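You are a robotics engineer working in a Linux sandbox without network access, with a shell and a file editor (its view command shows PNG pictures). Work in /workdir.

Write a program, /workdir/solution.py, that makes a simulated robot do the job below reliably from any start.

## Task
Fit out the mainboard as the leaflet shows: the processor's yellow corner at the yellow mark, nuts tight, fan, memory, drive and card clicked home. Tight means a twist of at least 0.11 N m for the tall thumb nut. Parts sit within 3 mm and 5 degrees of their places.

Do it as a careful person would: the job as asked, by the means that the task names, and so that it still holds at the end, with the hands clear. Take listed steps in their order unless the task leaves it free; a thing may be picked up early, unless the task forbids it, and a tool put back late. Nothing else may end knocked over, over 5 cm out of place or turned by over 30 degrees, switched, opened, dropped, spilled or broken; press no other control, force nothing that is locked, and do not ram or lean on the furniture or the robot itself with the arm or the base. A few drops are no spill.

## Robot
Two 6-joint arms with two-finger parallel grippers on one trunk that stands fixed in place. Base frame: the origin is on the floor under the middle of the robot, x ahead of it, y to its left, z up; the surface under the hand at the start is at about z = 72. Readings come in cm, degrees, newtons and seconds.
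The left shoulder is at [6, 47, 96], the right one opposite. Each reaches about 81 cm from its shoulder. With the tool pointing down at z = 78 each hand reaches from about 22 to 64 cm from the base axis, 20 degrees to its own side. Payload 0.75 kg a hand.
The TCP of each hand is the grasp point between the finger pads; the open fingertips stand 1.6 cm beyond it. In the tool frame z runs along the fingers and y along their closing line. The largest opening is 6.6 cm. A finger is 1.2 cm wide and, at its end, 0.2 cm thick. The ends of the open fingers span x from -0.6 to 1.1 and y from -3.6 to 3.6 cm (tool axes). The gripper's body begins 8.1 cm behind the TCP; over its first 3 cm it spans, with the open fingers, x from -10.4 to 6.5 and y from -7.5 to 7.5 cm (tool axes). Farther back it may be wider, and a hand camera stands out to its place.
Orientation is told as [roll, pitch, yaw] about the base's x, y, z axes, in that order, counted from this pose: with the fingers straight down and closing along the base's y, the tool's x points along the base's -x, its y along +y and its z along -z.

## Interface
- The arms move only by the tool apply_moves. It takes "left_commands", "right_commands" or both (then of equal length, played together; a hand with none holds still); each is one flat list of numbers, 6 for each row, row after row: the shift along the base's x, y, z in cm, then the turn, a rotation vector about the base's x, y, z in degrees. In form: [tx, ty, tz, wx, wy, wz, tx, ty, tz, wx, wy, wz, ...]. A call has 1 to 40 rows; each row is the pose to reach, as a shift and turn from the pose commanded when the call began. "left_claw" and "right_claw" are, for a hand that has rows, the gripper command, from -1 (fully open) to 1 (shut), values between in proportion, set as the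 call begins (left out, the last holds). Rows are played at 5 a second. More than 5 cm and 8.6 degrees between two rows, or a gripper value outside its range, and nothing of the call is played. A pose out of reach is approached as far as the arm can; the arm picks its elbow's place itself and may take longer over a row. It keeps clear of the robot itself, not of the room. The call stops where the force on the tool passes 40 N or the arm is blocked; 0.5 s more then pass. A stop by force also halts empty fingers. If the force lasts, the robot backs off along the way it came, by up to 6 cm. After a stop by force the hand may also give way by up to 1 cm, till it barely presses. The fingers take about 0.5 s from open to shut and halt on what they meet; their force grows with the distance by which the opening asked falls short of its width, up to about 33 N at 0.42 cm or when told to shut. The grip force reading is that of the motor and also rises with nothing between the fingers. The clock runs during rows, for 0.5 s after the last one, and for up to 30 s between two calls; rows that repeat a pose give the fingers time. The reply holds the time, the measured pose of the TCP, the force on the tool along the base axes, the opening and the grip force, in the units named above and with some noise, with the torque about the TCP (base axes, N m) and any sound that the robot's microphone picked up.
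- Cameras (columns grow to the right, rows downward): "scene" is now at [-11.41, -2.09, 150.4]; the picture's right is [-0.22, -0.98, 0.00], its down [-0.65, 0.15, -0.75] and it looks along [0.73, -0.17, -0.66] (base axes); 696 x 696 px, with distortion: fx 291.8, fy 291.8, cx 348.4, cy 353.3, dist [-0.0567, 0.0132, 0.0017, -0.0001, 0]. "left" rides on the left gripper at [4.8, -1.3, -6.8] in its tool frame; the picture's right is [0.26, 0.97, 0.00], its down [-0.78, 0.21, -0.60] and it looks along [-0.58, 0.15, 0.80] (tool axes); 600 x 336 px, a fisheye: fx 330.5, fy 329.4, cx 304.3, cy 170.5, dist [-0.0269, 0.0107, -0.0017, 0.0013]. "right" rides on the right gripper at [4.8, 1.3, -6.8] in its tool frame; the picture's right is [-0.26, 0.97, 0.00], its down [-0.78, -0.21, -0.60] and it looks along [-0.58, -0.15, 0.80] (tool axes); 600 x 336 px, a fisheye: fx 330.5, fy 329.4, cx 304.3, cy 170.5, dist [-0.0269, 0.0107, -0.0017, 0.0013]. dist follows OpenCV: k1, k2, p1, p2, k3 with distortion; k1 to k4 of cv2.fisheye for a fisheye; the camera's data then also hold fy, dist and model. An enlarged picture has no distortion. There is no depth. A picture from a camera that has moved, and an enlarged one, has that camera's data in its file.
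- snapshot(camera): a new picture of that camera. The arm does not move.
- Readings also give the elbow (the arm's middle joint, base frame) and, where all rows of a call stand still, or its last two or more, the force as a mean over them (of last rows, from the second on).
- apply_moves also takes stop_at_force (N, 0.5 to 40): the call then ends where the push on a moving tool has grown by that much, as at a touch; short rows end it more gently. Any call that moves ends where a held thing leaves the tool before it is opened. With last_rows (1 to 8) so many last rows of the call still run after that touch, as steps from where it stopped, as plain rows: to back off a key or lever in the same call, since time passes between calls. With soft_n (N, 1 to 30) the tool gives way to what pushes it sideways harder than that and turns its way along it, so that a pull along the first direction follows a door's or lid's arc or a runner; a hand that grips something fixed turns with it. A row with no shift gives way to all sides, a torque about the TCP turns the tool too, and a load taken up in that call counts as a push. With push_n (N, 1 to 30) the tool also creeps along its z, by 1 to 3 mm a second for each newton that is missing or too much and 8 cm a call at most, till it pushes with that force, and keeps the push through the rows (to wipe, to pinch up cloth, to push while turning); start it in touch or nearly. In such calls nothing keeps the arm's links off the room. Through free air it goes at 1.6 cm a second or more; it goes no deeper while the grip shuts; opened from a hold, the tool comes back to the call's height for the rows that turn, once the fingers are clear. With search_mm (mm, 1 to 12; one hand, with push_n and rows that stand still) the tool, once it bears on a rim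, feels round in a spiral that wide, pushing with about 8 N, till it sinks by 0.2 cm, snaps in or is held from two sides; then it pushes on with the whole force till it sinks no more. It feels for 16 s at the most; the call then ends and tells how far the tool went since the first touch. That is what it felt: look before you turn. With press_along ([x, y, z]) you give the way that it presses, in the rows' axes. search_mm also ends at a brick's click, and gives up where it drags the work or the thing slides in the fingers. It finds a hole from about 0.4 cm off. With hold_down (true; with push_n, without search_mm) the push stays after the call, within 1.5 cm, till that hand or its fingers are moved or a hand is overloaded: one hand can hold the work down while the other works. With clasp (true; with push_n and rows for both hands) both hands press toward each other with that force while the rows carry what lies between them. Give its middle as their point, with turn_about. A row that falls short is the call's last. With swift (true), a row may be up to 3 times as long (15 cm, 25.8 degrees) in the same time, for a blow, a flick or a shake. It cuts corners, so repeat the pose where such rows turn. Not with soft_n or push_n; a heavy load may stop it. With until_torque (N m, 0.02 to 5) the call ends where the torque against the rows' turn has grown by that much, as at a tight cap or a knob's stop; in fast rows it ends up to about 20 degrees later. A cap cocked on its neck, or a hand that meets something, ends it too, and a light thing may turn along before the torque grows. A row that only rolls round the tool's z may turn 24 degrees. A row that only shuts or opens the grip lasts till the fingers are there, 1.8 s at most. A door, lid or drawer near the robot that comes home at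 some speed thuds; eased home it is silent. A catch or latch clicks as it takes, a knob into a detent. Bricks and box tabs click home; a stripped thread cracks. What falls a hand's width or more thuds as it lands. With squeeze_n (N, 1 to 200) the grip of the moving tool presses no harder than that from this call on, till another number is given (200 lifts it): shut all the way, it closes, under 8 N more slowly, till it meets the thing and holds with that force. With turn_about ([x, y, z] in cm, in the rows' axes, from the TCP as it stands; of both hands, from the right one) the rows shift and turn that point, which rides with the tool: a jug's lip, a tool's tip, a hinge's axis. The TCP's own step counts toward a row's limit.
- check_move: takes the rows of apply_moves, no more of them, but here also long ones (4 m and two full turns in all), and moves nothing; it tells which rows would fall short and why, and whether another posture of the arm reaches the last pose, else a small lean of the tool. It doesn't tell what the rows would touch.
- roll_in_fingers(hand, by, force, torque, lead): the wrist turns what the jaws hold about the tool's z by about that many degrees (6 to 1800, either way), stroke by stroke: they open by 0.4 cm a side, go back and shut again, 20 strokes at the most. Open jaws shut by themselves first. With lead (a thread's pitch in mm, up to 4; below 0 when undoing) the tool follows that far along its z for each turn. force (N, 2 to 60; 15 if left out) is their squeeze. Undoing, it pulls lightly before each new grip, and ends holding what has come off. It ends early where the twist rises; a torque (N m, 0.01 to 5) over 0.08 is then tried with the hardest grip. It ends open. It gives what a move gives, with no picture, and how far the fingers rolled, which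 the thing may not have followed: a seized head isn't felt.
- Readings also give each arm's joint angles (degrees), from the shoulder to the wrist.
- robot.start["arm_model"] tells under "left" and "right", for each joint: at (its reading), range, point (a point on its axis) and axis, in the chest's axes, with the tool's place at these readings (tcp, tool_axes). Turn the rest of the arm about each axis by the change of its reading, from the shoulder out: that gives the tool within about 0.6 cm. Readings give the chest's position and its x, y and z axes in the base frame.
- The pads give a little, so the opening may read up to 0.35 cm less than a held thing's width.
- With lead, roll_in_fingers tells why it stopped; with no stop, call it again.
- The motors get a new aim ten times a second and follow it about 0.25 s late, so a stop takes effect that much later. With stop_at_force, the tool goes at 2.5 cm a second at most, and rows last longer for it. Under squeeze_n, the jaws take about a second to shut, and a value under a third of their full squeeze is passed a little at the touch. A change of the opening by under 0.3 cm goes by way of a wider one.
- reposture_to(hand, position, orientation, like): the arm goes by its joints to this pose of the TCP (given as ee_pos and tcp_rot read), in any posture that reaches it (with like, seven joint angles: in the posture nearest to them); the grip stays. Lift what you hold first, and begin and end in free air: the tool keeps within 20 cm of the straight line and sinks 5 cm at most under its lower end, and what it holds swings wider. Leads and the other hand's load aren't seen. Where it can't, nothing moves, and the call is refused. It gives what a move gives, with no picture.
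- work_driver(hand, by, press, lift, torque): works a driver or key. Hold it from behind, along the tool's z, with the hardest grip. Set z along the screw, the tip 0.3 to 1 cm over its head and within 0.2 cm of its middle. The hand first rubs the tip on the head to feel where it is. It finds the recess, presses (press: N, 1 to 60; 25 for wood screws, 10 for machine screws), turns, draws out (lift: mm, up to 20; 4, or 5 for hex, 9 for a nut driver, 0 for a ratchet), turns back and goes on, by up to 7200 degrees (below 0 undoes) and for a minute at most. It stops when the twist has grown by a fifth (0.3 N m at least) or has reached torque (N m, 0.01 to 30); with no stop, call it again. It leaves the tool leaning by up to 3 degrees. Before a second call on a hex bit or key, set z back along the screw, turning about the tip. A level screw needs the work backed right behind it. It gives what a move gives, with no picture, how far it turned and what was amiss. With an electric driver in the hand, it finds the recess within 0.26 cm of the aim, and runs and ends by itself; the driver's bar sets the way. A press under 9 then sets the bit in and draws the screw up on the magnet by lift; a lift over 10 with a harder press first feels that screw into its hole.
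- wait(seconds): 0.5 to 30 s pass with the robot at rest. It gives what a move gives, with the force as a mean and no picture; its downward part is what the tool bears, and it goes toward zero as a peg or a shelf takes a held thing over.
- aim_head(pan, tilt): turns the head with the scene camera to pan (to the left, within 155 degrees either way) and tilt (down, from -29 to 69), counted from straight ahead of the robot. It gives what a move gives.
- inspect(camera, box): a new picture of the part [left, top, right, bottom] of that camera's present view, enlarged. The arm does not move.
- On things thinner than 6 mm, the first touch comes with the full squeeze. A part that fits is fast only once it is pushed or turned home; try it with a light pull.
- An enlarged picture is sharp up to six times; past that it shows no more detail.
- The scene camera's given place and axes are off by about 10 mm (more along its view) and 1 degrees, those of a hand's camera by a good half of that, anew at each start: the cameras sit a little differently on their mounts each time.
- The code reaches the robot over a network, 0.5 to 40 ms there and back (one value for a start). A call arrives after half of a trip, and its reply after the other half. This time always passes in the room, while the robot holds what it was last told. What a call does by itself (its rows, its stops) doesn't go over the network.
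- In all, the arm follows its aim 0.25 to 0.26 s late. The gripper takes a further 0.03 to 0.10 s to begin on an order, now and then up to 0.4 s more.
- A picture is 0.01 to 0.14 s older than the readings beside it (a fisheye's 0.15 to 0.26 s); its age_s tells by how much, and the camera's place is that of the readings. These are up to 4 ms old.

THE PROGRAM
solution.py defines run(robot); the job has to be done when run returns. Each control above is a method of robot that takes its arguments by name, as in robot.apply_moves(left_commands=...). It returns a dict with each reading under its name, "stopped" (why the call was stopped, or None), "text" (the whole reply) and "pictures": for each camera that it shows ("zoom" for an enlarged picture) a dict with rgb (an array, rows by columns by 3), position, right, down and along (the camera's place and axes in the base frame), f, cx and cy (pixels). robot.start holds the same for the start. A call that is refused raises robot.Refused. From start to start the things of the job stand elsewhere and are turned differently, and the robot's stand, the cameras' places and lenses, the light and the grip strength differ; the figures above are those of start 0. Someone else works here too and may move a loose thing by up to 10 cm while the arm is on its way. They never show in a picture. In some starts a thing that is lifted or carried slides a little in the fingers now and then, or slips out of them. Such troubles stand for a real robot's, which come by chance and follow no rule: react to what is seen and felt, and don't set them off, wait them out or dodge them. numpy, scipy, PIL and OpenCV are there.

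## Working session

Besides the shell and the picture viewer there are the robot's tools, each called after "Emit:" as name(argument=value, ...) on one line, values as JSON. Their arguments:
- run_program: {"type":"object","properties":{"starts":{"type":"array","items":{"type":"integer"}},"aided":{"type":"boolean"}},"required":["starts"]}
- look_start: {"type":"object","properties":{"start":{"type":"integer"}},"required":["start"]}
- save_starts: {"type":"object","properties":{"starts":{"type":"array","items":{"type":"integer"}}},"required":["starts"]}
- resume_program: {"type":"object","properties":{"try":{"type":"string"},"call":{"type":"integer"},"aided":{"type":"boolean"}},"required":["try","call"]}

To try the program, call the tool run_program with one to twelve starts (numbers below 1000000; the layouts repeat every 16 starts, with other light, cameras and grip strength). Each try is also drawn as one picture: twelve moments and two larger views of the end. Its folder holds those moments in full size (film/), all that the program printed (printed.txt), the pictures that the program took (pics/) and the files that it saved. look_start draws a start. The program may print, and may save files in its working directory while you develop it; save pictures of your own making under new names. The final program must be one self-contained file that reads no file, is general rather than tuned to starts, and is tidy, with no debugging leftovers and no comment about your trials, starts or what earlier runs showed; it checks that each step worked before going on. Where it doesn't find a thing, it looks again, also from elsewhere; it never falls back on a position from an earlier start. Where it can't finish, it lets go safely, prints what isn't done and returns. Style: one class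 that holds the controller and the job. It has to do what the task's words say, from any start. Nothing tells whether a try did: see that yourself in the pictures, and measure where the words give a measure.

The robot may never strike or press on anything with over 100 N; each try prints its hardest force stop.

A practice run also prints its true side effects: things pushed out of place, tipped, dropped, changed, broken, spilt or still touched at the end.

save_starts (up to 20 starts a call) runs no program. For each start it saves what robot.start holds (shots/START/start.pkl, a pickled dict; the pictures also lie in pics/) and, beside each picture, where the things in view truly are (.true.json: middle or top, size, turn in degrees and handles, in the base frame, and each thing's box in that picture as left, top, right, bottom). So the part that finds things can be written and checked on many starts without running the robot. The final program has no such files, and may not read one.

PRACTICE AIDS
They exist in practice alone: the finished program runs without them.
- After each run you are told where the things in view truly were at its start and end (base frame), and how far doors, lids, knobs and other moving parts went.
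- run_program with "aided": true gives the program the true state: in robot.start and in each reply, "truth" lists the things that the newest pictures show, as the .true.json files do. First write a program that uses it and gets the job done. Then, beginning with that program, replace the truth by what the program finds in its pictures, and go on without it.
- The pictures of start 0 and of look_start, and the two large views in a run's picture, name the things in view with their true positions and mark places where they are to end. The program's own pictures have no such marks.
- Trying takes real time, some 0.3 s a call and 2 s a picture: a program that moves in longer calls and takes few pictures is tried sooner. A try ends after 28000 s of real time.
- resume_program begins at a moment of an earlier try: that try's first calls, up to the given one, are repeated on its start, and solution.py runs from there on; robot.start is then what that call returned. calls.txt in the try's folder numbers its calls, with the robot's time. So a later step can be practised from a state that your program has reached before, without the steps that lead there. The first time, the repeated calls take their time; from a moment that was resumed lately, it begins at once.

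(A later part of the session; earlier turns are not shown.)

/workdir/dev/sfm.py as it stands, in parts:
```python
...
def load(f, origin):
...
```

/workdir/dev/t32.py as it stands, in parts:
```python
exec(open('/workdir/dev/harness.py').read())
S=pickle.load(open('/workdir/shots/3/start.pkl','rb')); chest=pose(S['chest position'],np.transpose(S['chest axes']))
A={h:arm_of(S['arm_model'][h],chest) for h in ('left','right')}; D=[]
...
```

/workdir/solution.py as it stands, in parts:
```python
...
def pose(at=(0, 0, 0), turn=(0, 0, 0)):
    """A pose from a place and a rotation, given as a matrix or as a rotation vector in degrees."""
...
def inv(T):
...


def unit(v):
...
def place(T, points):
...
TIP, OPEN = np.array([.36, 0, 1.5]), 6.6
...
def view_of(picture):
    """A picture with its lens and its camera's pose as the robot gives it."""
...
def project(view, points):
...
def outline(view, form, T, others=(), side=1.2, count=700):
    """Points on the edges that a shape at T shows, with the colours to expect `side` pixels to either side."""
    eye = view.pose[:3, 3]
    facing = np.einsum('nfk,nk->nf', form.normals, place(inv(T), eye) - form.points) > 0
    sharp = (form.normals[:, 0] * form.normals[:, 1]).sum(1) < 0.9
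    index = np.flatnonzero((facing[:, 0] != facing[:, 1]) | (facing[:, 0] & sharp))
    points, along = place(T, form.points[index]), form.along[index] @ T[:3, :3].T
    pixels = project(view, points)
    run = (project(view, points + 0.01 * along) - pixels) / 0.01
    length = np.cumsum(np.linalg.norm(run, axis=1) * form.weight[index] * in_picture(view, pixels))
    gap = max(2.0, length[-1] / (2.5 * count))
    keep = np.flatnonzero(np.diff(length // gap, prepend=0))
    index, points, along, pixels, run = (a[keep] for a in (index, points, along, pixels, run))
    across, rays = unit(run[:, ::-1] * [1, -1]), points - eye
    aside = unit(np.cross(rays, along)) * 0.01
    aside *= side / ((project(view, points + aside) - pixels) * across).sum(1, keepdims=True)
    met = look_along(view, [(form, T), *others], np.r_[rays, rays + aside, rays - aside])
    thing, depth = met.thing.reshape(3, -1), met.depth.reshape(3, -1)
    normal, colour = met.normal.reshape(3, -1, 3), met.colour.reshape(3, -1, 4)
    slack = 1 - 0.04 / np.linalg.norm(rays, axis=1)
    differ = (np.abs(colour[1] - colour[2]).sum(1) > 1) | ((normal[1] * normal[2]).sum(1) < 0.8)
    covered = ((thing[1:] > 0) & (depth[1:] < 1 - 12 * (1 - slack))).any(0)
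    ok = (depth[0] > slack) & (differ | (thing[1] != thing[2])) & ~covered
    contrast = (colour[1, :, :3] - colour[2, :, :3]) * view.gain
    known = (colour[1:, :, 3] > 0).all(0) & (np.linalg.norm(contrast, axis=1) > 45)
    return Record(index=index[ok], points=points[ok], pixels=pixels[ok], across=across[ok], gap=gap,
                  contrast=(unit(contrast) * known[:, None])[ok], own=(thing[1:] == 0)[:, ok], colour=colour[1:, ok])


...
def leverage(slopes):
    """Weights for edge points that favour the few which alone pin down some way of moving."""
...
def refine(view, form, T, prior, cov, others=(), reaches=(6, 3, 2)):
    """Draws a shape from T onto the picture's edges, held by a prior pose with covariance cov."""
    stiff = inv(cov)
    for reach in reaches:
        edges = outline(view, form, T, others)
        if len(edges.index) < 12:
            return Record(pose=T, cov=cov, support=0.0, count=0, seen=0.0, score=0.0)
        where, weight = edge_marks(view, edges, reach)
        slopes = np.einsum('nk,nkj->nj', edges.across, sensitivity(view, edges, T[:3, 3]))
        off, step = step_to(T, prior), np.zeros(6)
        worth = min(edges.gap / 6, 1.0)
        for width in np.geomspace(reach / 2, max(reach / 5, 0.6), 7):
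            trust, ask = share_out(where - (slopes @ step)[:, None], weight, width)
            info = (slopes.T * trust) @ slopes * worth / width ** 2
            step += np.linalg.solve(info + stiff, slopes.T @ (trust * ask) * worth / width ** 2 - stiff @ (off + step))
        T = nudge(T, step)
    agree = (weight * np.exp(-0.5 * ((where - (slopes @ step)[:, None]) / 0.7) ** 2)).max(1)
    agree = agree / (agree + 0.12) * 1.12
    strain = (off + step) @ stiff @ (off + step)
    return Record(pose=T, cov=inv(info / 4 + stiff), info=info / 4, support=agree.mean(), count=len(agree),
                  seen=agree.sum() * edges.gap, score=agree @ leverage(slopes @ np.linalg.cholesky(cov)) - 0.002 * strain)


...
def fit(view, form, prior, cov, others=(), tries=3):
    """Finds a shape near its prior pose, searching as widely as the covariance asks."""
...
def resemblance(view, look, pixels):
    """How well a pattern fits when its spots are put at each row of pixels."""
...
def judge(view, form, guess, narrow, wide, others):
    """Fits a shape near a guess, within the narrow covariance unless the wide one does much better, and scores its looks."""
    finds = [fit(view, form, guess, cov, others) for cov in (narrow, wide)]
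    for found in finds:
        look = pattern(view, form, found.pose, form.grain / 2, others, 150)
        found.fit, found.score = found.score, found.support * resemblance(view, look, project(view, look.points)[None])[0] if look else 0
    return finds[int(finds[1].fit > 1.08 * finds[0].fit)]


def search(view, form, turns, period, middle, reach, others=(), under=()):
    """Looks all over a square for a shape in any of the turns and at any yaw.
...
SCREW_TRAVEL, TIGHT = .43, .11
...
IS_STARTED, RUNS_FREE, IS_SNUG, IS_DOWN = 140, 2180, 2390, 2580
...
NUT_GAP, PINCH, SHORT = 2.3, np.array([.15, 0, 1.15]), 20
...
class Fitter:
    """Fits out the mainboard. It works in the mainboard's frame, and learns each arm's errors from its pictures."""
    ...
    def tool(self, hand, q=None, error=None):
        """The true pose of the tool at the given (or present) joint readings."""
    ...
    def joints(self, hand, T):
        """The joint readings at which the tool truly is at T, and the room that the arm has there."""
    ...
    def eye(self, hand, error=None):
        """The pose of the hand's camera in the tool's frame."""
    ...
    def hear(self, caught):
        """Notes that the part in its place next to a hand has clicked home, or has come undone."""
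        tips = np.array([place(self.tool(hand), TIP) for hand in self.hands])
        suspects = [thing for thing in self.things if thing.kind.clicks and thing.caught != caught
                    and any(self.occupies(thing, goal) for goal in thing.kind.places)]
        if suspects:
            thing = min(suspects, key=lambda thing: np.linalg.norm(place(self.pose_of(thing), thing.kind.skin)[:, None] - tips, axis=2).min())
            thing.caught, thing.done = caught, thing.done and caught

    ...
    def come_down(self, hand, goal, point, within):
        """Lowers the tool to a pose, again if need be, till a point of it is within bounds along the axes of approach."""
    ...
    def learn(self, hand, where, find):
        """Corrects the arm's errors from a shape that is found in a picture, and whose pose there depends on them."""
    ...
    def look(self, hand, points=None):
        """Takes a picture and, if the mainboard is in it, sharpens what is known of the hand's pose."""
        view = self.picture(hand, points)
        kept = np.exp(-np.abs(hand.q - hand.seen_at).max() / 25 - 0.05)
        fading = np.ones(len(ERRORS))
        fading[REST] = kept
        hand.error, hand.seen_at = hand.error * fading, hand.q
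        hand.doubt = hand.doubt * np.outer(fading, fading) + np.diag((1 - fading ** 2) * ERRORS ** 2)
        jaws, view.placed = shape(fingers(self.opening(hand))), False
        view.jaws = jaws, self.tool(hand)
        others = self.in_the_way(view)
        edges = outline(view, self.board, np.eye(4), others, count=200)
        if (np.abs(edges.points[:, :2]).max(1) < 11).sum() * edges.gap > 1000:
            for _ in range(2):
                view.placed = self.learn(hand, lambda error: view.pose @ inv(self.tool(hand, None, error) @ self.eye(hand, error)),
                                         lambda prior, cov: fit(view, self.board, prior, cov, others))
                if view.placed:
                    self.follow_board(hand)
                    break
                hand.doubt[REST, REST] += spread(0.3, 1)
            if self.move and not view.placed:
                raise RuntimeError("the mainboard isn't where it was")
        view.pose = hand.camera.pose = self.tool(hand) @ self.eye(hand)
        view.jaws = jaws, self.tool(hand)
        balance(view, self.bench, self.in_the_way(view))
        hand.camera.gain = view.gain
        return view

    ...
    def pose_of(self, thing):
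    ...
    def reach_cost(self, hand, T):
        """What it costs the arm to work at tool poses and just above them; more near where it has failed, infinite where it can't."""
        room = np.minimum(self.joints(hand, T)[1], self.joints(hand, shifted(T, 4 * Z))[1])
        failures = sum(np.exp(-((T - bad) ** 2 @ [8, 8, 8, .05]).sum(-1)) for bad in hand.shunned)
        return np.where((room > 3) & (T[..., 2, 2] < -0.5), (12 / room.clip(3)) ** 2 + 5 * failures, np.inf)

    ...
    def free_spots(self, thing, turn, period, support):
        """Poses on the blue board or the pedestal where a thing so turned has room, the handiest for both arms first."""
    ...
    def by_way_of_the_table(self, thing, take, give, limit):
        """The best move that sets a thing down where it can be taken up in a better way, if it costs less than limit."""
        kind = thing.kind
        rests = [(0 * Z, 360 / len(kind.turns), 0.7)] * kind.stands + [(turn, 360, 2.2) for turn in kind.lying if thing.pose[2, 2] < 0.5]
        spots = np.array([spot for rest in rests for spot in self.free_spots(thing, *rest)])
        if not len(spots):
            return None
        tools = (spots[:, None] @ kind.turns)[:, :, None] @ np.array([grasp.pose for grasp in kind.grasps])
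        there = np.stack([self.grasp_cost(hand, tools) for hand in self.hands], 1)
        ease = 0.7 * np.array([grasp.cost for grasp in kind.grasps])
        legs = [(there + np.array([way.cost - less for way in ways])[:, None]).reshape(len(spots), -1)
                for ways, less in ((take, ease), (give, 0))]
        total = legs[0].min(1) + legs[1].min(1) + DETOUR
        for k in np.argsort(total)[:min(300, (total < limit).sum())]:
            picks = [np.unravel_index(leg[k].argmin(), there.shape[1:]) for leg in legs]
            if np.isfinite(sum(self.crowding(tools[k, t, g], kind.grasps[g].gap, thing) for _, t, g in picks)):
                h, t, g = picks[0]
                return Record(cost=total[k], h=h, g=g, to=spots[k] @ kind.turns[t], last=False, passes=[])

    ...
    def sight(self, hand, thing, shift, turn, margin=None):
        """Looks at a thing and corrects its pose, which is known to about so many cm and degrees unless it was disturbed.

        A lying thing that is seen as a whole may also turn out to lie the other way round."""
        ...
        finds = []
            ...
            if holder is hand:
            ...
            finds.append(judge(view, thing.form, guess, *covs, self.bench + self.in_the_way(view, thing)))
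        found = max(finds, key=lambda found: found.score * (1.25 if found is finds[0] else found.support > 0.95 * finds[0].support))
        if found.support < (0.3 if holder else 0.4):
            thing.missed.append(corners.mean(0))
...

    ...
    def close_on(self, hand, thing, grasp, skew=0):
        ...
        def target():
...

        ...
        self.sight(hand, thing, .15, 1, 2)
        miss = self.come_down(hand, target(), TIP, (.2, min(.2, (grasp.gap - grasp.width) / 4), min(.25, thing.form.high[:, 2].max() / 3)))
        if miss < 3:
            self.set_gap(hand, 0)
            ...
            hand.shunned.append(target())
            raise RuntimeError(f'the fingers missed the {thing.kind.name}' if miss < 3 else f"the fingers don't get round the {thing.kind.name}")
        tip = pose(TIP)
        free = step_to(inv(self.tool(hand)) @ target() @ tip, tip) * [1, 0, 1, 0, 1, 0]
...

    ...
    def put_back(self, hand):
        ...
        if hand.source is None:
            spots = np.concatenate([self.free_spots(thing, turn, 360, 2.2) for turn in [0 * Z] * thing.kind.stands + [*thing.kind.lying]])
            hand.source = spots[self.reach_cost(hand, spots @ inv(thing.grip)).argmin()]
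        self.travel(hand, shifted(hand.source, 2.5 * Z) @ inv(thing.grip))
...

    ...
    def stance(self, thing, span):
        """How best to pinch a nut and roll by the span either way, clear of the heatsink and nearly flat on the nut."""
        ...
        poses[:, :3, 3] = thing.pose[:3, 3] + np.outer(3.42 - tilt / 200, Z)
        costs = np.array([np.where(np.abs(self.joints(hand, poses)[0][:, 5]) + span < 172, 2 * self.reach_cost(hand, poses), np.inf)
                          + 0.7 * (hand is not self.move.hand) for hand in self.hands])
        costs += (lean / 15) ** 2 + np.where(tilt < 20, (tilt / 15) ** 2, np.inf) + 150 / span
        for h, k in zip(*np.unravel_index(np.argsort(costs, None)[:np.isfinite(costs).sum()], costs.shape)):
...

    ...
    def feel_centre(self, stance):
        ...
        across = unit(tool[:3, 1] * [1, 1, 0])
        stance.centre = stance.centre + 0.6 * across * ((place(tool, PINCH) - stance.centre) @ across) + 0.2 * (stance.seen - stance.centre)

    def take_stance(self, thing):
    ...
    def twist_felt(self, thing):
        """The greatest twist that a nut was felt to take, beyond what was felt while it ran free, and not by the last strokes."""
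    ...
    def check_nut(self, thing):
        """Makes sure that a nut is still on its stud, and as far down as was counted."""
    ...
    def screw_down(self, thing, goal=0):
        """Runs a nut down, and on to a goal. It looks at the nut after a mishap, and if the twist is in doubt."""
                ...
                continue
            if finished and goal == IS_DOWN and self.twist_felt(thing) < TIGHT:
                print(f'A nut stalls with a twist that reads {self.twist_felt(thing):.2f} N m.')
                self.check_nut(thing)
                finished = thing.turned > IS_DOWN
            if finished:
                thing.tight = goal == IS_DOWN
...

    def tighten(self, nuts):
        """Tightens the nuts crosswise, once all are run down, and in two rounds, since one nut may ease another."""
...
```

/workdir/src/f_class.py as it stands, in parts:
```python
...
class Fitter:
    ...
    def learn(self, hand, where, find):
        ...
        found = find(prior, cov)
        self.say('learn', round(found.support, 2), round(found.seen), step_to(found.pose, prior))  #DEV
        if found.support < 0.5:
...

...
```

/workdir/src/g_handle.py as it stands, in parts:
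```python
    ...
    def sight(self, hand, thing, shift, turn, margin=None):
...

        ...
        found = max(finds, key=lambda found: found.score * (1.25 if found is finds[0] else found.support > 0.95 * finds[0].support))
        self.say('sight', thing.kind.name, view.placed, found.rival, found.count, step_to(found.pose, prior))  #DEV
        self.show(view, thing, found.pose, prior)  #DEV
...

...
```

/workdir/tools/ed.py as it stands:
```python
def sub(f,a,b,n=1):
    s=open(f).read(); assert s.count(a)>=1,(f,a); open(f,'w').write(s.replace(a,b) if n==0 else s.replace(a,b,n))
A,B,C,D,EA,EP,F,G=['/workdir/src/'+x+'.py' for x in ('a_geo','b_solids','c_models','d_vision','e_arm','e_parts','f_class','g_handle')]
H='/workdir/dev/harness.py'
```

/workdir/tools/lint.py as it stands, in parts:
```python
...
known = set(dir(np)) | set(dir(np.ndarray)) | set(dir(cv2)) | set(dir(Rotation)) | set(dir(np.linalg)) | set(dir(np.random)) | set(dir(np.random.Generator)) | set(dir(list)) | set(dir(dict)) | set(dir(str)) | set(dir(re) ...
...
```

```bash
cd /workdir; cat > /tmp/e2.py <<'EOF'
exec(open('/workdir/tools/ed.py').read())
sub(D, '''contrast=(unit(contrast) * known[:, None])[ok], own=(thing[1:] == 0)[:, ok], colour=colour[1:, ok])''', '''contrast=(unit(contrast) * known[:, None])[ok])''')
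sub(D, "support=0.0, count=0, seen=0.0, score=0.0)", "support=0.0, score=0.0)")
sub(D, '''    return Record(pose=T, cov=inv(info / 4 + stiff), info=info / 4, support=agree.mean(), count=len(agree),
                  seen=agree.sum() * edges.gap, score=agree @ leverage(slopes @ np.linalg.cholesky(cov)) - 0.002 * strain)''',
'''    return Record(pose=T, cov=inv(info / 4 + stiff), support=agree.mean(),
                  score=agree @ leverage(slopes @ np.linalg.cholesky(cov)) - 0.002 * strain)''')
sub(F, "round(found.support, 2), round(found.seen), ", "round(found.support, 2), ")
sub(G, "found.rival, found.count, ", "found.rival, ")
sub(D, '''        found.fit, found.score = found.score, found.support * resemblance(view, look, project(view, look.points)[None])[0] if look else 0
''', '''        found.fit = found.score
        found.score = found.support * resemblance(view, look, project(view, look.points)[None])[0] if look else 0
''')
sub(F, '''            thing = min(suspects, key=lambda thing: np.linalg.norm(place(self.pose_of(thing), thing.kind.skin)[:, None] - tips, axis=2).min())
''', '''            skins = [place(self.pose_of(thing), thing.kind.skin) for thing in suspects]
            thing = suspects[np.argmin([np.linalg.norm(points[:, None] - tips, axis=2).min() for points in skins])]
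''')
sub(F, '''                view.placed = self.learn(hand, lambda error: view.pose @ inv(self.tool(hand, None, error) @ self.eye(hand, error)),
                                         lambda prior, cov: fit(view, self.board, prior, cov, others))
''', '''                view.placed = self.learn(
                    hand, lambda error: view.pose @ inv(self.tool(hand, None, error) @ self.eye(hand, error)),
                    lambda prior, cov: fit(view, self.board, prior, cov, others))
''')
sub(G, '''"""What it costs the arm to work at tool poses and just above them; more near where it has failed, infinite where it can't."""''',
 '''"""What it costs to work at tool poses and just above them: more where the arm has failed, infinite out of reach."""''')
sub(G, '''        rests = [(0 * Z, 360 / len(kind.turns), 0.7)] * kind.stands + [(turn, 360, 2.2) for turn in kind.lying if thing.pose[2, 2] < 0.5]
''', '''        rests = [(0 * Z, 360 / len(kind.turns), 0.7)] * kind.stands
        rests += [(turn, 360, 2.2) for turn in kind.lying if thing.pose[2, 2] < 0.5]
''')
sub(G, '''        found = max(finds, key=lambda found: found.score * (1.25 if found is finds[0] else found.support > 0.95 * finds[0].support))
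''', '''        found = max(finds, key=lambda f: f.score * (1.25 if f is finds[0] else f.support > 0.95 * finds[0].support))
''')
sub(G, '''        miss = self.come_down(hand, target(), TIP, (.2, min(.2, (grasp.gap - grasp.width) / 4), min(.25, thing.form.high[:, 2].max() / 3)))
''', '''        within = .2, min(.2, (grasp.gap - grasp.width) / 4), min(.25, thing.form.high[:, 2].max() / 3)
        miss = self.come_down(hand, target(), TIP, within)
''')
sub(G, '''            raise RuntimeError(f'the fingers missed the {thing.kind.name}' if miss < 3 else f"the fingers don't get round the {thing.kind.name}")
''', '''            raise RuntimeError(('the fingers missed the ' if miss < 3 else "the fingers don't get round the ") + thing.kind.name)
''')
sub(G, '''            spots = np.concatenate([self.free_spots(thing, turn, 360, 2.2) for turn in [0 * Z] * thing.kind.stands + [*thing.kind.lying]])
''', '''            turns = [0 * Z] * thing.kind.stands + [*thing.kind.lying]
            spots = np.concatenate([self.free_spots(thing, turn, 360, 2.2) for turn in turns])
''')
sub(G, '''        costs = np.array([np.where(np.abs(self.joints(hand, poses)[0][:, 5]) + span < 172, 2 * self.reach_cost(hand, poses), np.inf)
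                          + 0.7 * (hand is not self.move.hand) for hand in self.hands])
''', '''        costs = np.array([2 * self.reach_cost(hand, poses) + 0.7 * (hand is not self.move.hand) for hand in self.hands])
        costs[np.abs([self.joints(hand, poses)[0][:, 5] for hand in self.hands]) + span >= 172] = np.inf
''')
sub(G, '''        stance.centre = stance.centre + 0.6 * across * ((place(tool, PINCH) - stance.centre) @ across) + 0.2 * (stance.seen - stance.centre)
''', '''        felt = across * ((place(tool, PINCH) - stance.centre) @ across)
        stance.centre = stance.centre + 0.6 * felt + 0.2 * (stance.seen - stance.centre)
''')
EOF
python /tmp/e2.py && python tools/build.py && python tools/lint.py; grep -n "\.seen\b\|\.colour\b\|\.count\b\|\.own\b\|\.info\b" solution.py | cut -c1-150; awk '{ if (length($0) > 130) print FNR": "$0 }' solution.py; cat dev/t80.py; head -20 solution.py; tail -5 solution.py
```

```text
1893 lines
unused globals {'run'}
stored, never read {None}
methods unused {'__init__'}
self attrs unknown set()
read, never stored {'inspect', 'neighbors', 'equations', 'simplices', 'apply_moves', 'aim_head', 'start', 'snapshot', 'reposture_to'}
407:        out.normal[nearer], out.colour[nearer] = hit.normal[nearer] @ T[:3, :3].T, form.colours[hit.solid[nearer]]
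408:    out.colour[:, :3] *= 0.65 + 0.35 * out.normal[:, 2:].clip(0, 1)
430:    normal, colour = met.normal.reshape(3, -1, 3), met.colour.reshape(3, -1, 4)
552:    matt = (met.thing >= 0) & (met.thing < len(things)) & (met.colour[:, 3] > 0) & in_picture(view, pixels)
554:        view.gain = np.median(colours_at(view, pixels[matt]) / met.colour[matt, :3], 0)
566:    layers = (np.c_[own, met.colour, met.depth.clip(0, 9)] * own[:, None]).reshape(48, 48, -1)
587:    a, b = (np.log(c + 20) - np.log(c + 20).mean(-2, keepdims=True) for c in (inner, look.colour[:, :3]))
589:    return likeness(inner, look.colour).mean(1) * rim * (0.3 + 0.7 * agree.clip(0)) * in_picture(view, pixels).mean(1)
1671:        stance.centre = stance.centre + 0.6 * felt + 0.2 * (stance.seen - stance.centre)
1681:        stance.centre = stance.seen = place(stance.pose, PINCH)
exec(open('/workdir/dev/fake.py').read().split("if __name__")[0])
os.makedirs('/tmp/fake',exist_ok=True); os.chdir('/tmp/fake')
for L in eval(sys.argv[1]):
  f=aided_start(Proxy(Fake(L))); f.say=lambda *a:None
  for t,p in zip(f.things,pickle.load(open(f'/workdir/dev/found_{L}.pkl','rb'))): t.pose=p
  goals=[g for k in f.kinds for g in k.places]
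  for t,goal in list(zip(f.things,goals))[:6]:
    t.pose=shifted(goal,-SCREW_TRAVEL*Z*t.kind.screws); t.done=True
  f.move=Record(hand=f.left); out=[]
  for t in f.things[2:6]:
    t0=time.time(); s=f.stance(t,SHORT); out.append(f"{s.cost:.1f} {s.hand.side[0]} lean {s.lean} {time.time()-t0:.1f}s" if np.isfinite(s.cost) else 'NONE')
  print(L,out,flush=True)
"""Fits out a mainboard with two arms: processor, heatsink, thumb nuts, fan, memory, drive and graphics card.

The parts are modelled as convex solids and found by fitting their edges to pictures. The mainboard, seen by the
hands' cameras, serves to learn each arm's errors. A planner picks for every part the hand and the grasp, and, where
no hand can both take and fit it, a detour by way of the table or from hand to hand.
"""
import re
from types import SimpleNamespace as Record

import cv2
import numpy as np
from scipy.spatial import ConvexHull
from scipy.spatial.transform import Rotation

# ---------------------------------------------------------------- poses (4 x 4, cm)

X, Y, Z = np.eye(3)
DEG = np.pi / 180


        print('Not fitted: ' + ', '.join(missing) if missing else 'All parts are fitted.')


def run(robot):
    Fitter(robot).run()
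```

```bash
cd /workdir; cat dev/fake.py
```

```text
exec(open('/workdir/dev/harness.py').read())
class Fake:
    """kinematic stand-in, no pictures"""
    Refused=RuntimeError
    def __init__(s,k):
        s.start=pickle.load(open(f'/workdir/shots/{k}/start.pkl','rb')); s.start['truth']=truth_of(k); s.r=dict(s.start); s.r['text']=''; s.r['stopped']=None; s.cmd={h:tool_of(s.r,h) for h in ('left','right')}; s.t=0
    def apply_moves(s,**k):
        n=0
        for h in s.cmd:
            if h+'_commands' in k:
                rows=np.reshape(k[h+'_commands'],(-1,6)); n=len(rows); P=[s.cmd[h]]+[nudge(s.cmd[h],r) for r in rows]
                d=np.array([step_to(b,a) for a,b in zip(P,P[1:])]); m=3 if k.get('swift') else 1
                assert np.linalg.norm(d[:,:3],axis=1).max()<5*m and np.linalg.norm(d[:,3:],axis=1).max()<8.6*m,d
                s.cmd[h]=P[-1]; s.r[h+'_ee_pos']=P[-1][:3,3]; s.r[h+'_tcp_rot']=Rotation.from_matrix(P[-1][:3,:3]@DOWN).as_euler('xyz',degrees=True)
        s.t+=n*.2+.5; s.r['time_s']=s.t; return dict(s.r)
    def reposture_to(s,**k): return dict(s.r)
    def snapshot(s,camera): return dict(pictures={camera:s.start['pictures'][camera]|dict(rgb=np.zeros((336,600,3)))})
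    def inspect(s,camera,box): return dict(pictures={'zoom':s.start['pictures'][camera]|dict(rgb=np.zeros((336,600,3)))})
if __name__=='__main__':
    os.makedirs('/tmp/fake',exist_ok=True); os.chdir('/tmp/fake'); exec(open('/workdir/solution.py').read()); r=Fake(int(sys.argv[1])); run(r); print(r.t)
```

```bash
cd /workdir; export OMP_NUM_THREADS=1 OPENBLAS_NUM_THREADS=1; (timeout 100 python dev/t80.py "[2,3]" &) ; cat > dev/t81.py <<'EOF'
import pickle, numpy as np, importlib.util
spec = importlib.util.spec_from_file_location('s', '/workdir/solution.py'); S = importlib.util.module_from_spec(spec); spec.loader.exec_module(S)
class R: start = pickle.load(open('/workdir/shots/3/start.pkl', 'rb'))
f = S.Fitter(R)
v = S.view_of(R.start['pictures']['scene'])
found = S.search(v, f.board, [0 * S.Z], 360, np.array([45, 0, S.TABLE + S.KIT_TOP]), 40); print(found.score, found.pose[:3, 3])
for felt in (0.2, 0.02):
    f = S.Fitter(R); log = []
    nuts = [t for t in f.things if t.kind.screws]
    f.move = S.Record(hand=f.left)
    f.take_stance = lambda t: S.Record(span=161 if t.at_most < 1980 else 20, level=True)
    def stroke(t, st, half):
        st.level = half < S.SHORT; t.turned += 2 * half - 2; t.at_most += 2 * half - 2; log.append((nuts.index(t) if 0 else [n is t for n in nuts].index(True), round(t.turned))); return felt * (t.turned > 2250)
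    f.stroke = stroke; f.leave_nut = lambda t: None; f.check_nut = lambda t: log.append('check')
    for t, g in zip(nuts, nuts[0].kind.places): t.pose, t.done = g, True; f.screw_down(t)
    print([t.tight for t in nuts], log[:13]); log.clear(); f.tighten(nuts); print(len(log), log, [t.tight for t in nuts])
f.things[6].pose = f.things[6].kind.places[0]; f.hear(True); print(f.things[6].kind.name, f.things[6].caught)
EOF
python dev/t81.py; sleep 5
```

```text
2 ['11.1 l lean 21 0.1s', '17.1 r lean 36 0.1s', '8.9 l lean 9 0.1s', '11.9 r lean 21 0.1s']
3 ['9.2 l lean 12 0.1s', '9.2 r lean 6 0.1s', '8.3 l lean 6 0.1s', '8.7 r lean 3 0.1s']
0.26939074586012207 [41.60744784 -2.19780625 70.04850253]
[False, False, False, False] [(0, 36), (0, 72), (0, 108), (0, 144), (0, 464), (0, 784), (0, 1104), (0, 1424), (0, 1744), (0, 2064), (0, 2178), (1, 36), (1, 72)]
48 [(3, 2214), (3, 2250), (3, 2286), (3, 2322), (3, 2358), (3, 2394), (0, 2214), (0, 2250), (0, 2286), (0, 2322), (0, 2358), (0, 2394), (2, 2214), (2, 2250), (2, 2286), (2, 2322), (2, 2358), (2, 2394), (1, 2214), (1, 2250), (1, 2286), (1, 2322), (1, 2358), (1, 2394), (3, 2430), (3, 2466), (3, 2502), (3, 2538), (3, 2574), (3, 2610), (0, 2430), (0, 2466), (0, 2502), (0, 2538), (0, 2574), (0, 2610), (2, 2430), (2, 2466), (2, 2502), (2, 2538), (2, 2574), (2, 2610), (1, 2430), (1, 2466), (1, 2502), (1, 2538), (1, 2574), (1, 2610)] [True, True, True, True]
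[False, False, False, False] [(0, 36), (0, 72), (0, 108), (0, 144), (0, 464), (0, 784), (0, 1104), (0, 1424), (0, 1744), (0, 2064), (0, 2178), (1, 36), (1, 72)]
A nut stalls with a twist that reads 0.02 N m.
A nut stalls with a twist that reads 0.02 N m.
A nut stalls with a twist that reads 0.02 N m.
A nut stalls with a twist that reads 0.02 N m.
96 [(3, 2214), (3, 2250), (3, 2286), (3, 2322), (3, 2358), (3, 2394), (0, 2214), (0, 2250), (0, 2286), (0, 2322), (0, 2358), (0, 2394), (2, 2214), (2, 2250), (2, 2286), (2, 2322), (2, 2358), (2, 2394), (1, 2214), (1, 2250), (1, 2286), (1, 2322), (1, 2358), (1, 2394), (3, 2430), (3, 2466), (3, 2502), (3, 2538), (3, 2574), (3, 2610), (3, 2646), (3, 2682), (3, 2718), (3, 2754), (3, 2790), (3, 2826), (3, 2862), (3, 2898), (3, 2934), (3, 2970), (3, 3006), 'check', (0, 2430), (0, 2466), (0, 2502), (0, 2538), (0, 2574), (0, 2610), (0, 2646), (0, 2682), (0, 2718), (0, 2754), (0, 2790), (0, 2826), (0, 2862), (0, 2898), (0, 2934), (0, 2970), (0, 3006), 'check', (2, 2430), (2, 2466), (2, 2502), (2, 2538), (2, 2574), (2, 2610), (2, 2646), (2, 2682), (2, 2718), (2, 2754), (2, 2790), (2, 2826), (2, 2862), (2, 2898), (2, 2934), (2, 2970), (2, 3006), 'check', (1, 2430), (1, 2466), (1, 2502), (1, 2538), (1, 2574), (1, 2610), (1, 2646), (1, 2682), (1, 2718), (1, 2754), (1, 2790), (1, 2826), (1, 2862), (1, 2898), (1, 2934), (1, 2970), (1, 3006), 'check'] [True, True, True, True]
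fan True
```

```bash
cd /workdir; cat > /tmp/e3.py <<'EOF'
exec(open('/workdir/tools/ed.py').read())
sub(G, '''            if finished and goal == IS_DOWN and self.twist_felt(thing) < TIGHT:
                print(f'A nut stalls with a twist that reads {self.twist_felt(thing):.2f} N m.')
                self.check_nut(thing)
                finished = thing.turned > IS_DOWN
''', '''            if finished and goal == IS_DOWN:
                print(f'The twist on a nut reads {self.twist_felt(thing):.2f} N m.')
                if self.twist_felt(thing) < TIGHT:
                    self.check_nut(thing)
                    finished = thing.turned > IS_DOWN
''')
EOF
python /tmp/e3.py && python tools/build.py && python tools/lint.py && OMP_NUM_THREADS=1 python dev/t81.py | cut -c1-100; grep -H wall runs/04[4-9]*/log.txt runs/05*/log.txt | tail -50; cp solution.py /workdir/tools/solution_1505.py
```

```text
1894 lines
unused globals {'run'}
stored, never read {None}
methods unused {'__init__'}
self attrs unknown set()
read, never stored {'start', 'simplices', 'reposture_to', 'neighbors', 'equations', 'aim_head', 'snapshot', 'apply_moves', 'inspect'}
0.26939074586012207 [41.60744784 -2.19780625 70.04850253]
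[False, False, False, False] [(0, 36), (0, 72), (0, 108), (0, 144), (0, 464), (0, 784), (0, 1104), (
The twist on a nut reads 0.20 N m.
The twist on a nut reads 0.20 N m.
The twist on a nut reads 0.20 N m.
The twist on a nut reads 0.20 N m.
48 [(3, 2214), (3, 2250), (3, 2286), (3, 2322), (3, 2358), (3, 2394), (0, 2214), (0, 2250), (0, 2286
[False, False, False, False] [(0, 36), (0, 72), (0, 108), (0, 144), (0, 464), (0, 784), (0, 1104), (
The twist on a nut reads 0.02 N m.
The twist on a nut reads 0.02 N m.
The twist on a nut reads 0.02 N m.
The twist on a nut reads 0.02 N m.
96 [(3, 2214), (3, 2250), (3, 2286), (3, 2322), (3, 2358), (3, 2394), (0, 2214), (0, 2250), (0, 2286
fan True
runs/045_start48/log.txt:[0 0s] wall 08:06:36
runs/045_start48/log.txt:[444 800s] wall 08:27:43
runs/045_start50/log.txt:[0 0s] wall 08:06:37
runs/045_start50/log.txt:[271 596s] wall 08:22:33
runs/045_start60/log.txt:[0 0s] wall 08:06:37
runs/045_start60/log.txt:[294 586s] wall 08:21:21
runs/045_start63/log.txt:[0 0s] wall 08:06:38
runs/045_start63/log.txt:[212 1024s] wall 08:37:59
runs/047_start63/log.txt:[228 389s] wall 09:34:40
runs/048_start35/log.txt:[0 0s] wall 09:36:44
runs/048_start35/log.txt:[800 1463s] wall 10:17:51
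runs/048_start37/log.txt:[0 0s] wall 09:36:45
runs/048_start37/log.txt:[137 257s] wall 09:44:29
runs/048_start44/log.txt:[0 0s] wall 09:36:44
runs/048_start44/log.txt:[834 1515s] wall 10:17:55
runs/048_start79/log.txt:[0 0s] wall 09:36:45
runs/048_start79/log.txt:[382 693s] wall 09:57:37
runs/049_start53/log.txt:[0 0s] wall 11:53:43
runs/049_start53/log.txt:[1188 1957s] wall 12:55:18
runs/049_start57/log.txt:[0 0s] wall 11:53:43
runs/049_start57/log.txt:[686 1419s] wall 12:40:07
runs/049_start61/log.txt:[0 0s] wall 11:53:43
runs/049_start61/log.txt:[1223 2066s] wall 12:58:51
runs/049_start95/log.txt:[0 0s] wall 11:53:43
runs/049_start95/log.txt:[888 1683s] wall 12:49:29
runs/050_start35/log.txt:[0 0s] wall 13:13:09
runs/050_start35/log.txt:[773 1226s] wall 13:52:56
runs/050_start52/log.txt:[0 0s] wall 13:13:09
runs/050_start52/log.txt:[611 1087s] wall 13:48:57
runs/053_start3/log.txt:[0 0s] wall 14:02:45
runs/053_start3/log.txt:[616 1067s] wall 14:28:43
runs/053_start44/log.txt:[0 0s] wall 14:02:50
runs/053_start44/log.txt:[691 1150s] wall 14:31:20
runs/053_start52/log.txt:[0 0s] wall 14:02:48
runs/053_start52/log.txt:[657 1154s] wall 14:30:36
runs/053_start60/log.txt:[0 0s] wall 14:02:48
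runs/053_start60/log.txt:[747 1226s] wall 14:33:39
```

Emit:
run_program(starts=[101,109,106,103])

```text
start 101: the program ran to its end; ended at 1823 s after 1047 calls; force stops 0; side effects: none; picture: runs/054_start101/film.png
truly, at the start (base frame, cm): processor middle [47.0, 21.0, 74.4], turned -90.0 degrees; finned heatsink middle [49.9, 40.6, 74.6], turned -40.0 degrees; tall thumb nut middle [33.9, 15.9, 73.9], turned 9.0 degrees; tall thumb nut middle [43.8, 26.7, 75.1], turned -79.0 degrees; tall thumb nut middle [34.2, 28.4, 73.9], turned 176.0 degrees; tall thumb nut middle [33.9, 35.9, 73.9], turned 72.0 degrees; white heatsink fan middle [54.2, 20.9, 73.9], turned -113.0 degrees; red memory stick middle [39.9, -21.5, 75.0], turned 180.0 degrees; red memory stick middle [44.9, -21.5, 75.0], turned 180.0 degrees; plug-in drive middle [42.5, -33.0, 75.0], turned -90.0 degrees; graphics card middle [56.8, -24.5, 76.7], turned -124.0 degrees; blue kit board middle [48.5, 2.0, 73.2], turned -90.0 degrees; test mainboard middle [50.3, 2.0, 75.6], turned -90.0 degrees; mainboard leaflet middle [75.7, 13.7, 85.7], turned -90.0 degrees
truly, at the end (base frame, cm): finned heatsink middle [52.9, 3.5, 77.5], turned 90.0 degrees; tall thumb nut middle [55.9, -0.4, 78.4], turned 75.0 degrees; tall thumb nut middle [55.9, 7.4, 78.4], turned 106.0 degrees; tall thumb nut middle [49.9, 7.4, 78.4], turned -171.0 degrees; tall thumb nut middle [49.9, -0.4, 78.4], turned 119.0 degrees; white heatsink fan middle [52.9, 3.5, 79.2], turned 0.0 degrees; red memory stick middle [51.9, -4.7, 77.2], turned -90.0 degrees; red memory stick middle [51.9, -7.1, 77.2], turned -90.0 degrees; plug-in drive middle [42.3, -3.9, 77.2], turned -89.0 degrees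; graphics card middle [42.8, 5.5, 78.9], turned -90.0 degrees; laptop battery middle [38.0, -59.0, 72.8], turned -89.0 degrees; solid state drive middle [47.0, -55.0, 72.7], turned -92.0 degrees; blue parts tray middle [42.5, -66.0, 72.9], turned -90.0 degrees; solid state drive middle [47.0, -66.5, 72.7], turned -87.0 degrees; blue brush middle [37.0, 76.3, 72.3], turned -82.0 degrees; plastic spudger middle [41.0, 76.0, 72.2], turned -94.0 degrees
Fitting the nut: the nut doesn't go home
Fitting the nut: the nut doesn't go home
Fitting the nut: the nut doesn't go home
Fitting the nut: the nut doesn't go home
Fitting the nut: the nut doesn't go home
The twist on a nut reads 0.15 N m.
The twist on a nut reads 0.16 N m.
The twist on a nut reads 0.12 N m.
The twist on a nut reads 0.18 N m.
Fitting the drive: the drive doesn't go home
All parts are fitted.

start 109: the program ran to its end; ended at 1513 s after 872 calls; force stops 0; side effects: none; picture: runs/054_start109/film.png
truly, at the start (base frame, cm): processor middle [47.0, 21.0, 74.4], turned -90.0 degrees; finned heatsink middle [50.0, 32.9, 74.6], turned 44.0 degrees; tall thumb nut middle [42.6, 21.4, 75.1], turned 28.0 degrees; tall thumb nut middle [36.8, 25.3, 75.1], turned 29.0 degrees; tall thumb nut middle [35.5, 32.2, 73.9], turned 28.0 degrees; tall thumb nut middle [40.7, 36.9, 75.1], turned -63.0 degrees; white heatsink fan middle [55.5, 21.0, 73.9], turned -90.0 degrees; red memory stick middle [39.9, -21.5, 75.0], turned -180.0 degrees; red memory stick middle [44.9, -21.5, 75.0], turned -180.0 degrees; plug-in drive middle [42.5, -33.0, 75.0], turned -90.0 degrees; graphics card middle [53.8, -22.0, 76.7], turned -90.0 degrees; blue kit board middle [48.5, 2.0, 73.2], turned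 -90.0 degrees; test mainboard middle [50.3, 2.0, 75.6], turned -90.0 degrees; mainboard leaflet middle [77.0, 15.7, 85.7], turned -93.0 degrees
truly, at the end (base frame, cm): finned heatsink middle [53.0, 3.6, 77.5], turned -90.0 degrees; tall thumb nut middle [50.0, 7.5, 78.4], turned -24.0 degrees; tall thumb nut middle [56.0, -0.3, 78.4], turned 61.0 degrees; tall thumb nut middle [50.0, -0.3, 78.4], turned 50.0 degrees; tall thumb nut middle [56.0, 7.5, 78.4], turned -51.0 degrees; white heatsink fan middle [53.0, 3.6, 79.2], turned -90.0 degrees; red memory stick middle [52.0, -4.6, 77.2], turned -90.0 degrees; red memory stick middle [52.0, -7.0, 77.2], turned -90.0 degrees; plug-in drive middle [42.4, -3.8, 77.2], turned -89.0 degrees; graphics card middle [42.9, 5.7, 78.9], turned -90.0 degrees; laptop battery middle [38.0, -59.0, 72.8], turned -89.0 degrees; solid state drive middle [47.0, -55.0, 72.7], turned -92.0 degrees; blue parts tray middle [42.5, -66.0, 72.9], turned -90.0 degrees; solid state drive middle [47.0, -66.5, 72.7], turned -87.0 degrees; blue brush middle [37.0, 76.3, 72.3], turned -82.0 degrees; plastic spudger middle [41.0, 76.0, 72.2], turned -94.0 degrees
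Fitting the heatsink: the heatsink doesn't go home
Fitting the nut: the nut doesn't go home
Fitting the nut: the nut doesn't go home
The twist on a nut reads 0.23 N m.
The twist on a nut reads 0.22 N m.
The twist on a nut reads 0.13 N m.
The twist on a nut reads 0.18 N m.
All parts are fitted.

start 106: the program ran to its end; ended at 1390 s after 767 calls; force stops 0; side effects: none; picture: runs/054_start106/film.png
truly, at the start (base frame, cm): processor middle [42.0, 16.0, 74.4], turned -90.0 degrees; finned heatsink middle [50.7, 28.0, 74.6], turned -76.0 degrees; tall thumb nut middle [29.3, 15.2, 73.9], turned -167.0 degrees; tall thumb nut middle [29.5, 19.0, 73.9], turned 49.0 degrees; tall thumb nut middle [34.5, 25.4, 75.1], turned -90.0 degrees; tall thumb nut middle [39.0, 32.5, 75.1], turned -36.0 degrees; white heatsink fan middle [50.5, 16.0, 73.9], turned -90.0 degrees; red memory stick middle [34.9, -26.5, 75.0], turned 180.0 degrees; red memory stick middle [39.9, -26.5, 75.0], turned 180.0 degrees; plug-in drive middle [37.5, -38.0, 75.0], turned -90.0 degrees; graphics card middle [51.5, -38.5, 74.0], turned 32.0 degrees; test mainboard middle [45.3, -3.0, 75.6], turned -90.0 degrees; blue kit board middle [43.5, -3.0, 73.2], turned -90.0 degrees; mainboard leaflet middle [68.6, 7.4, 85.7], turned -90.0 degrees
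truly, at the end (base frame, cm): finned heatsink middle [47.9, -1.5, 77.5], turned -91.0 degrees; tall thumb nut middle [50.8, -5.4, 78.4], turned 74.0 degrees; tall thumb nut middle [44.8, -5.3, 78.4], turned 95.0 degrees; tall thumb nut middle [44.9, 2.5, 78.4], turned -72.0 degrees; tall thumb nut middle [50.9, 2.4, 78.4], turned -6.0 degrees; white heatsink fan middle [47.9, -1.5, 79.2], turned -90.0 degrees; red memory stick middle [46.8, -11.8, 77.2], turned -90.0 degrees; red memory stick middle [46.8, -9.7, 77.2], turned -90.0 degrees; plug-in drive middle [37.5, -38.0, 75.0], turned -90.0 degrees; graphics card middle [51.6, -38.5, 74.0], turned 32.0 degrees; laptop battery middle [33.0, -64.0, 72.8], turned -89.0 degrees; solid state drive middle [42.0, -60.0, 72.7], turned -92.0 degrees; blue brush middle [32.0, 71.3, 72.3], turned -82.0 degrees; blue parts tray middle [37.5, -71.0, 72.9], turned -90.0 degrees; plastic spudger middle [36.0, 71.0, 72.2], turned -94.0 degrees; alcohol pad middle [44.0, 70.0, 73.4], turned -90.0 degrees
Fitting the processor: the processor doesn't go home
Fitting the nut: the nut doesn't go home
Fitting the nut: the nut doesn't go home
The twist on a nut reads 0.22 N m.
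The twist on a nut reads 0.22 N m.
The twist on a nut reads 0.21 N m.
The twist on a nut reads 0.25 N m.
Fitting the stick: no hand can get at the stick
Fitting the stick: no hand can get at the stick
Fitting the stick: no hand can get at the stick
Fitting the stick: no hand can get at the stick
Fitting the stick: no hand can get at the stick
Fitting the stick: no hand can get at the stick
Fitting the stick: no hand can get at the stick
Fitting the stick: no hand can get at the stick
Fitting the stick: no hand can get at the stick
Fitting the stick: no hand can get at the stick
Fitting the stick: no hand can get at the stick
Giving up: the stick can't be fitted
Not fitted: stick, drive, card

start 103: the program ran to its end; ended at 1419 s after 745 calls; force stops 0; side effects: mb card is still touched; picture: runs/054_start103/film.png
truly, at the start (base frame, cm): processor middle [37.0, 16.0, 74.4], turned -90.0 degrees; finned heatsink middle [39.8, 36.8, 74.5], turned 116.0 degrees; tall thumb nut middle [23.8, 14.3, 73.9], turned -173.0 degrees; tall thumb nut middle [35.0, 20.4, 75.1], turned -40.0 degrees; tall thumb nut middle [34.2, 24.1, 75.1], turned 175.0 degrees; tall thumb nut middle [24.0, 31.7, 73.9], turned 157.0 degrees; white heatsink fan middle [45.5, 16.0, 73.9], turned -90.0 degrees; red memory stick middle [29.9, -26.5, 75.0], turned -180.0 degrees; red memory stick middle [34.9, -26.5, 75.0], turned -180.0 degrees; plug-in drive middle [32.5, -38.0, 75.0], turned -90.0 degrees; graphics card middle [42.8, -32.6, 75.2], turned 109.0 degrees; test mainboard middle [40.3, -3.0, 75.6], turned -90.0 degrees; mainboard leaflet middle [64.5, 8.8, 85.7], turned -93.0 degrees; blue kit board middle [38.5, -3.0, 73.2], turned -90.0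 degrees
truly, at the end (base frame, cm): finned heatsink middle [43.0, -1.3, 77.5], turned -89.0 degrees; tall thumb nut middle [40.0, -5.2, 78.4], turned -106.0 degrees; tall thumb nut middle [46.0, -5.2, 78.4], turned -53.0 degrees; tall thumb nut middle [46.0, 2.6, 78.4], turned -120.0 degrees; tall thumb nut middle [40.0, 2.6, 78.4], turned 161.0 degrees; white heatsink fan middle [43.0, -1.3, 79.2], turned -90.0 degrees; red memory stick middle [42.0, -11.9, 77.2], turned -90.0 degrees; red memory stick middle [42.0, -9.5, 77.2], turned -90.0 degrees; plug-in drive middle [32.4, -8.7, 77.2], turned -90.0 degrees; graphics card middle [47.0, 15.7, 85.7], turned -9.0 degrees; test mainboard middle [40.4, -2.7, 75.6], turned -90.0 degrees; mainboard leaflet middle [64.5, 8.8, 85.7], turned -93.0 degrees; blue kit board middle [38.5, -3.0, 73.2], turned -90.0 degrees; solid state drive middle [37.0, -60.0, 72.7], turned -92.0 degrees; laptop battery middle [28.0, -64.0, 72.8], turned -89.0 degrees; blue parts tray middle [32.5, -71.0, 72.9], turned -90.0 degrees
The twist on a nut reads 0.20 N m.
The twist on a nut reads 0.10 N m.
The twist on a nut reads 0.20 N m.
The twist on a nut reads 0.25 N m.
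Fitting the card: the fingers missed the card
Fitting the card: the card doesn't go home
Fitting the card: the card doesn't go home
Trying again: out of reach
Giving up: out of reach
Withdrawing the left hand: out of reach
Not fitted: card
```

```bash
cd /workdir; ls runs/054_start106 runs/054_start103; ls runs/054_start106/pics | wc -l; tail -30 runs/054_start106/calls.txt | cut -c1-250; echo; tail -60 runs/054_start103/calls.txt | cut -c1-250
```

```text
runs/054_start103:
calls.txt
film
film.png
pics
printed.txt
solution.py

runs/054_start106:
calls.txt
film
film.png
pics
printed.txt
solution.py
256
738 1341.0 s inspect
739 1341.0 s inspect
740 1349.3 s reposture_to
741 1350.0 s reposture_to
742 1350.7 s apply_moves
743 1350.7 s inspect
744 1350.7 s inspect
745 1350.8 s inspect
746 1359.0 s reposture_to
747 1359.7 s reposture_to
748 1360.4 s apply_moves
749 1360.4 s inspect
750 1360.5 s inspect
751 1360.5 s inspect
752 1368.8 s reposture_to
753 1369.5 s reposture_to
754 1370.3 s apply_moves
755 1370.3 s inspect
756 1370.4 s inspect
757 1370.4 s inspect
758 1378.6 s reposture_to
759 1379.3 s reposture_to
760 1380.0 s apply_moves
761 1380.0 s inspect
762 1380.1 s inspect
763 1380.1 s inspect
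764 1388.1 s apply_moves
765 1388.8 s apply_moves
766 1389.5 s apply_moves
767 1390.2 s apply_moves

686 1310.8 s snapshot
687 1316.6 s apply_moves
688 1316.6 s snapshot
689 1319.4 s apply_moves
690 1319.4 s snapshot
691 1322.3 s apply_moves
692 1322.4 s inspect
693 1325.7 s apply_moves
694 1326.6 s apply_moves
695 1327.5 s apply_moves
696 1330.4 s apply_moves
697 1333.1 s apply_moves
698 1333.1 s snapshot
699 1338.2 s apply_moves
700 1338.2 s inspect
701 1341.2 s apply_moves
702 1341.2 s inspect
703 1343.5 s apply_moves
704 1345.7 s apply_moves
705 1347.6 s apply_moves
706 1349.5 s apply_moves
707 1351.2 s apply_moves
708 1352.9 s apply_moves
709 1354.7 s apply_moves
710 1356.6 s apply_moves
711 1358.3 s apply_moves
712 1360.4 s apply_moves
713 1362.7 s apply_moves
714 1363.5 s reposture_to
715 1365.9 s apply_moves
716 1366.7 s reposture_to
717 1369.0 s apply_moves
718 1369.0 s inspect
719 1371.9 s apply_moves
720 1371.9 s inspect
721 1374.3 s apply_moves
722 1376.2 s apply_moves
723 1378.0 s apply_moves
724 1379.7 s apply_moves
725 1381.4 s apply_moves
726 1383.3 s apply_moves
727 1385.0 s apply_moves
728 1387.2 s apply_moves
729 1389.5 s apply_moves
730 1390.3 s reposture_to
731 1392.6 s apply_moves
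732 1393.3 s reposture_to
733 1404.0 s apply_moves
734 1408.8 s apply_moves
735 1409.5 s reposture_to
736 1410.2 s reposture_to
737 1412.5 s apply_moves
738 1413.3 s reposture_to
739 1414.5 s apply_moves
740 1415.2 s reposture_to
741 1416.0 s reposture_to
742 1417.0 s apply_moves
743 1417.7 s reposture_to
744 1418.4 s apply_moves
745 1419.2 s apply_moves
```

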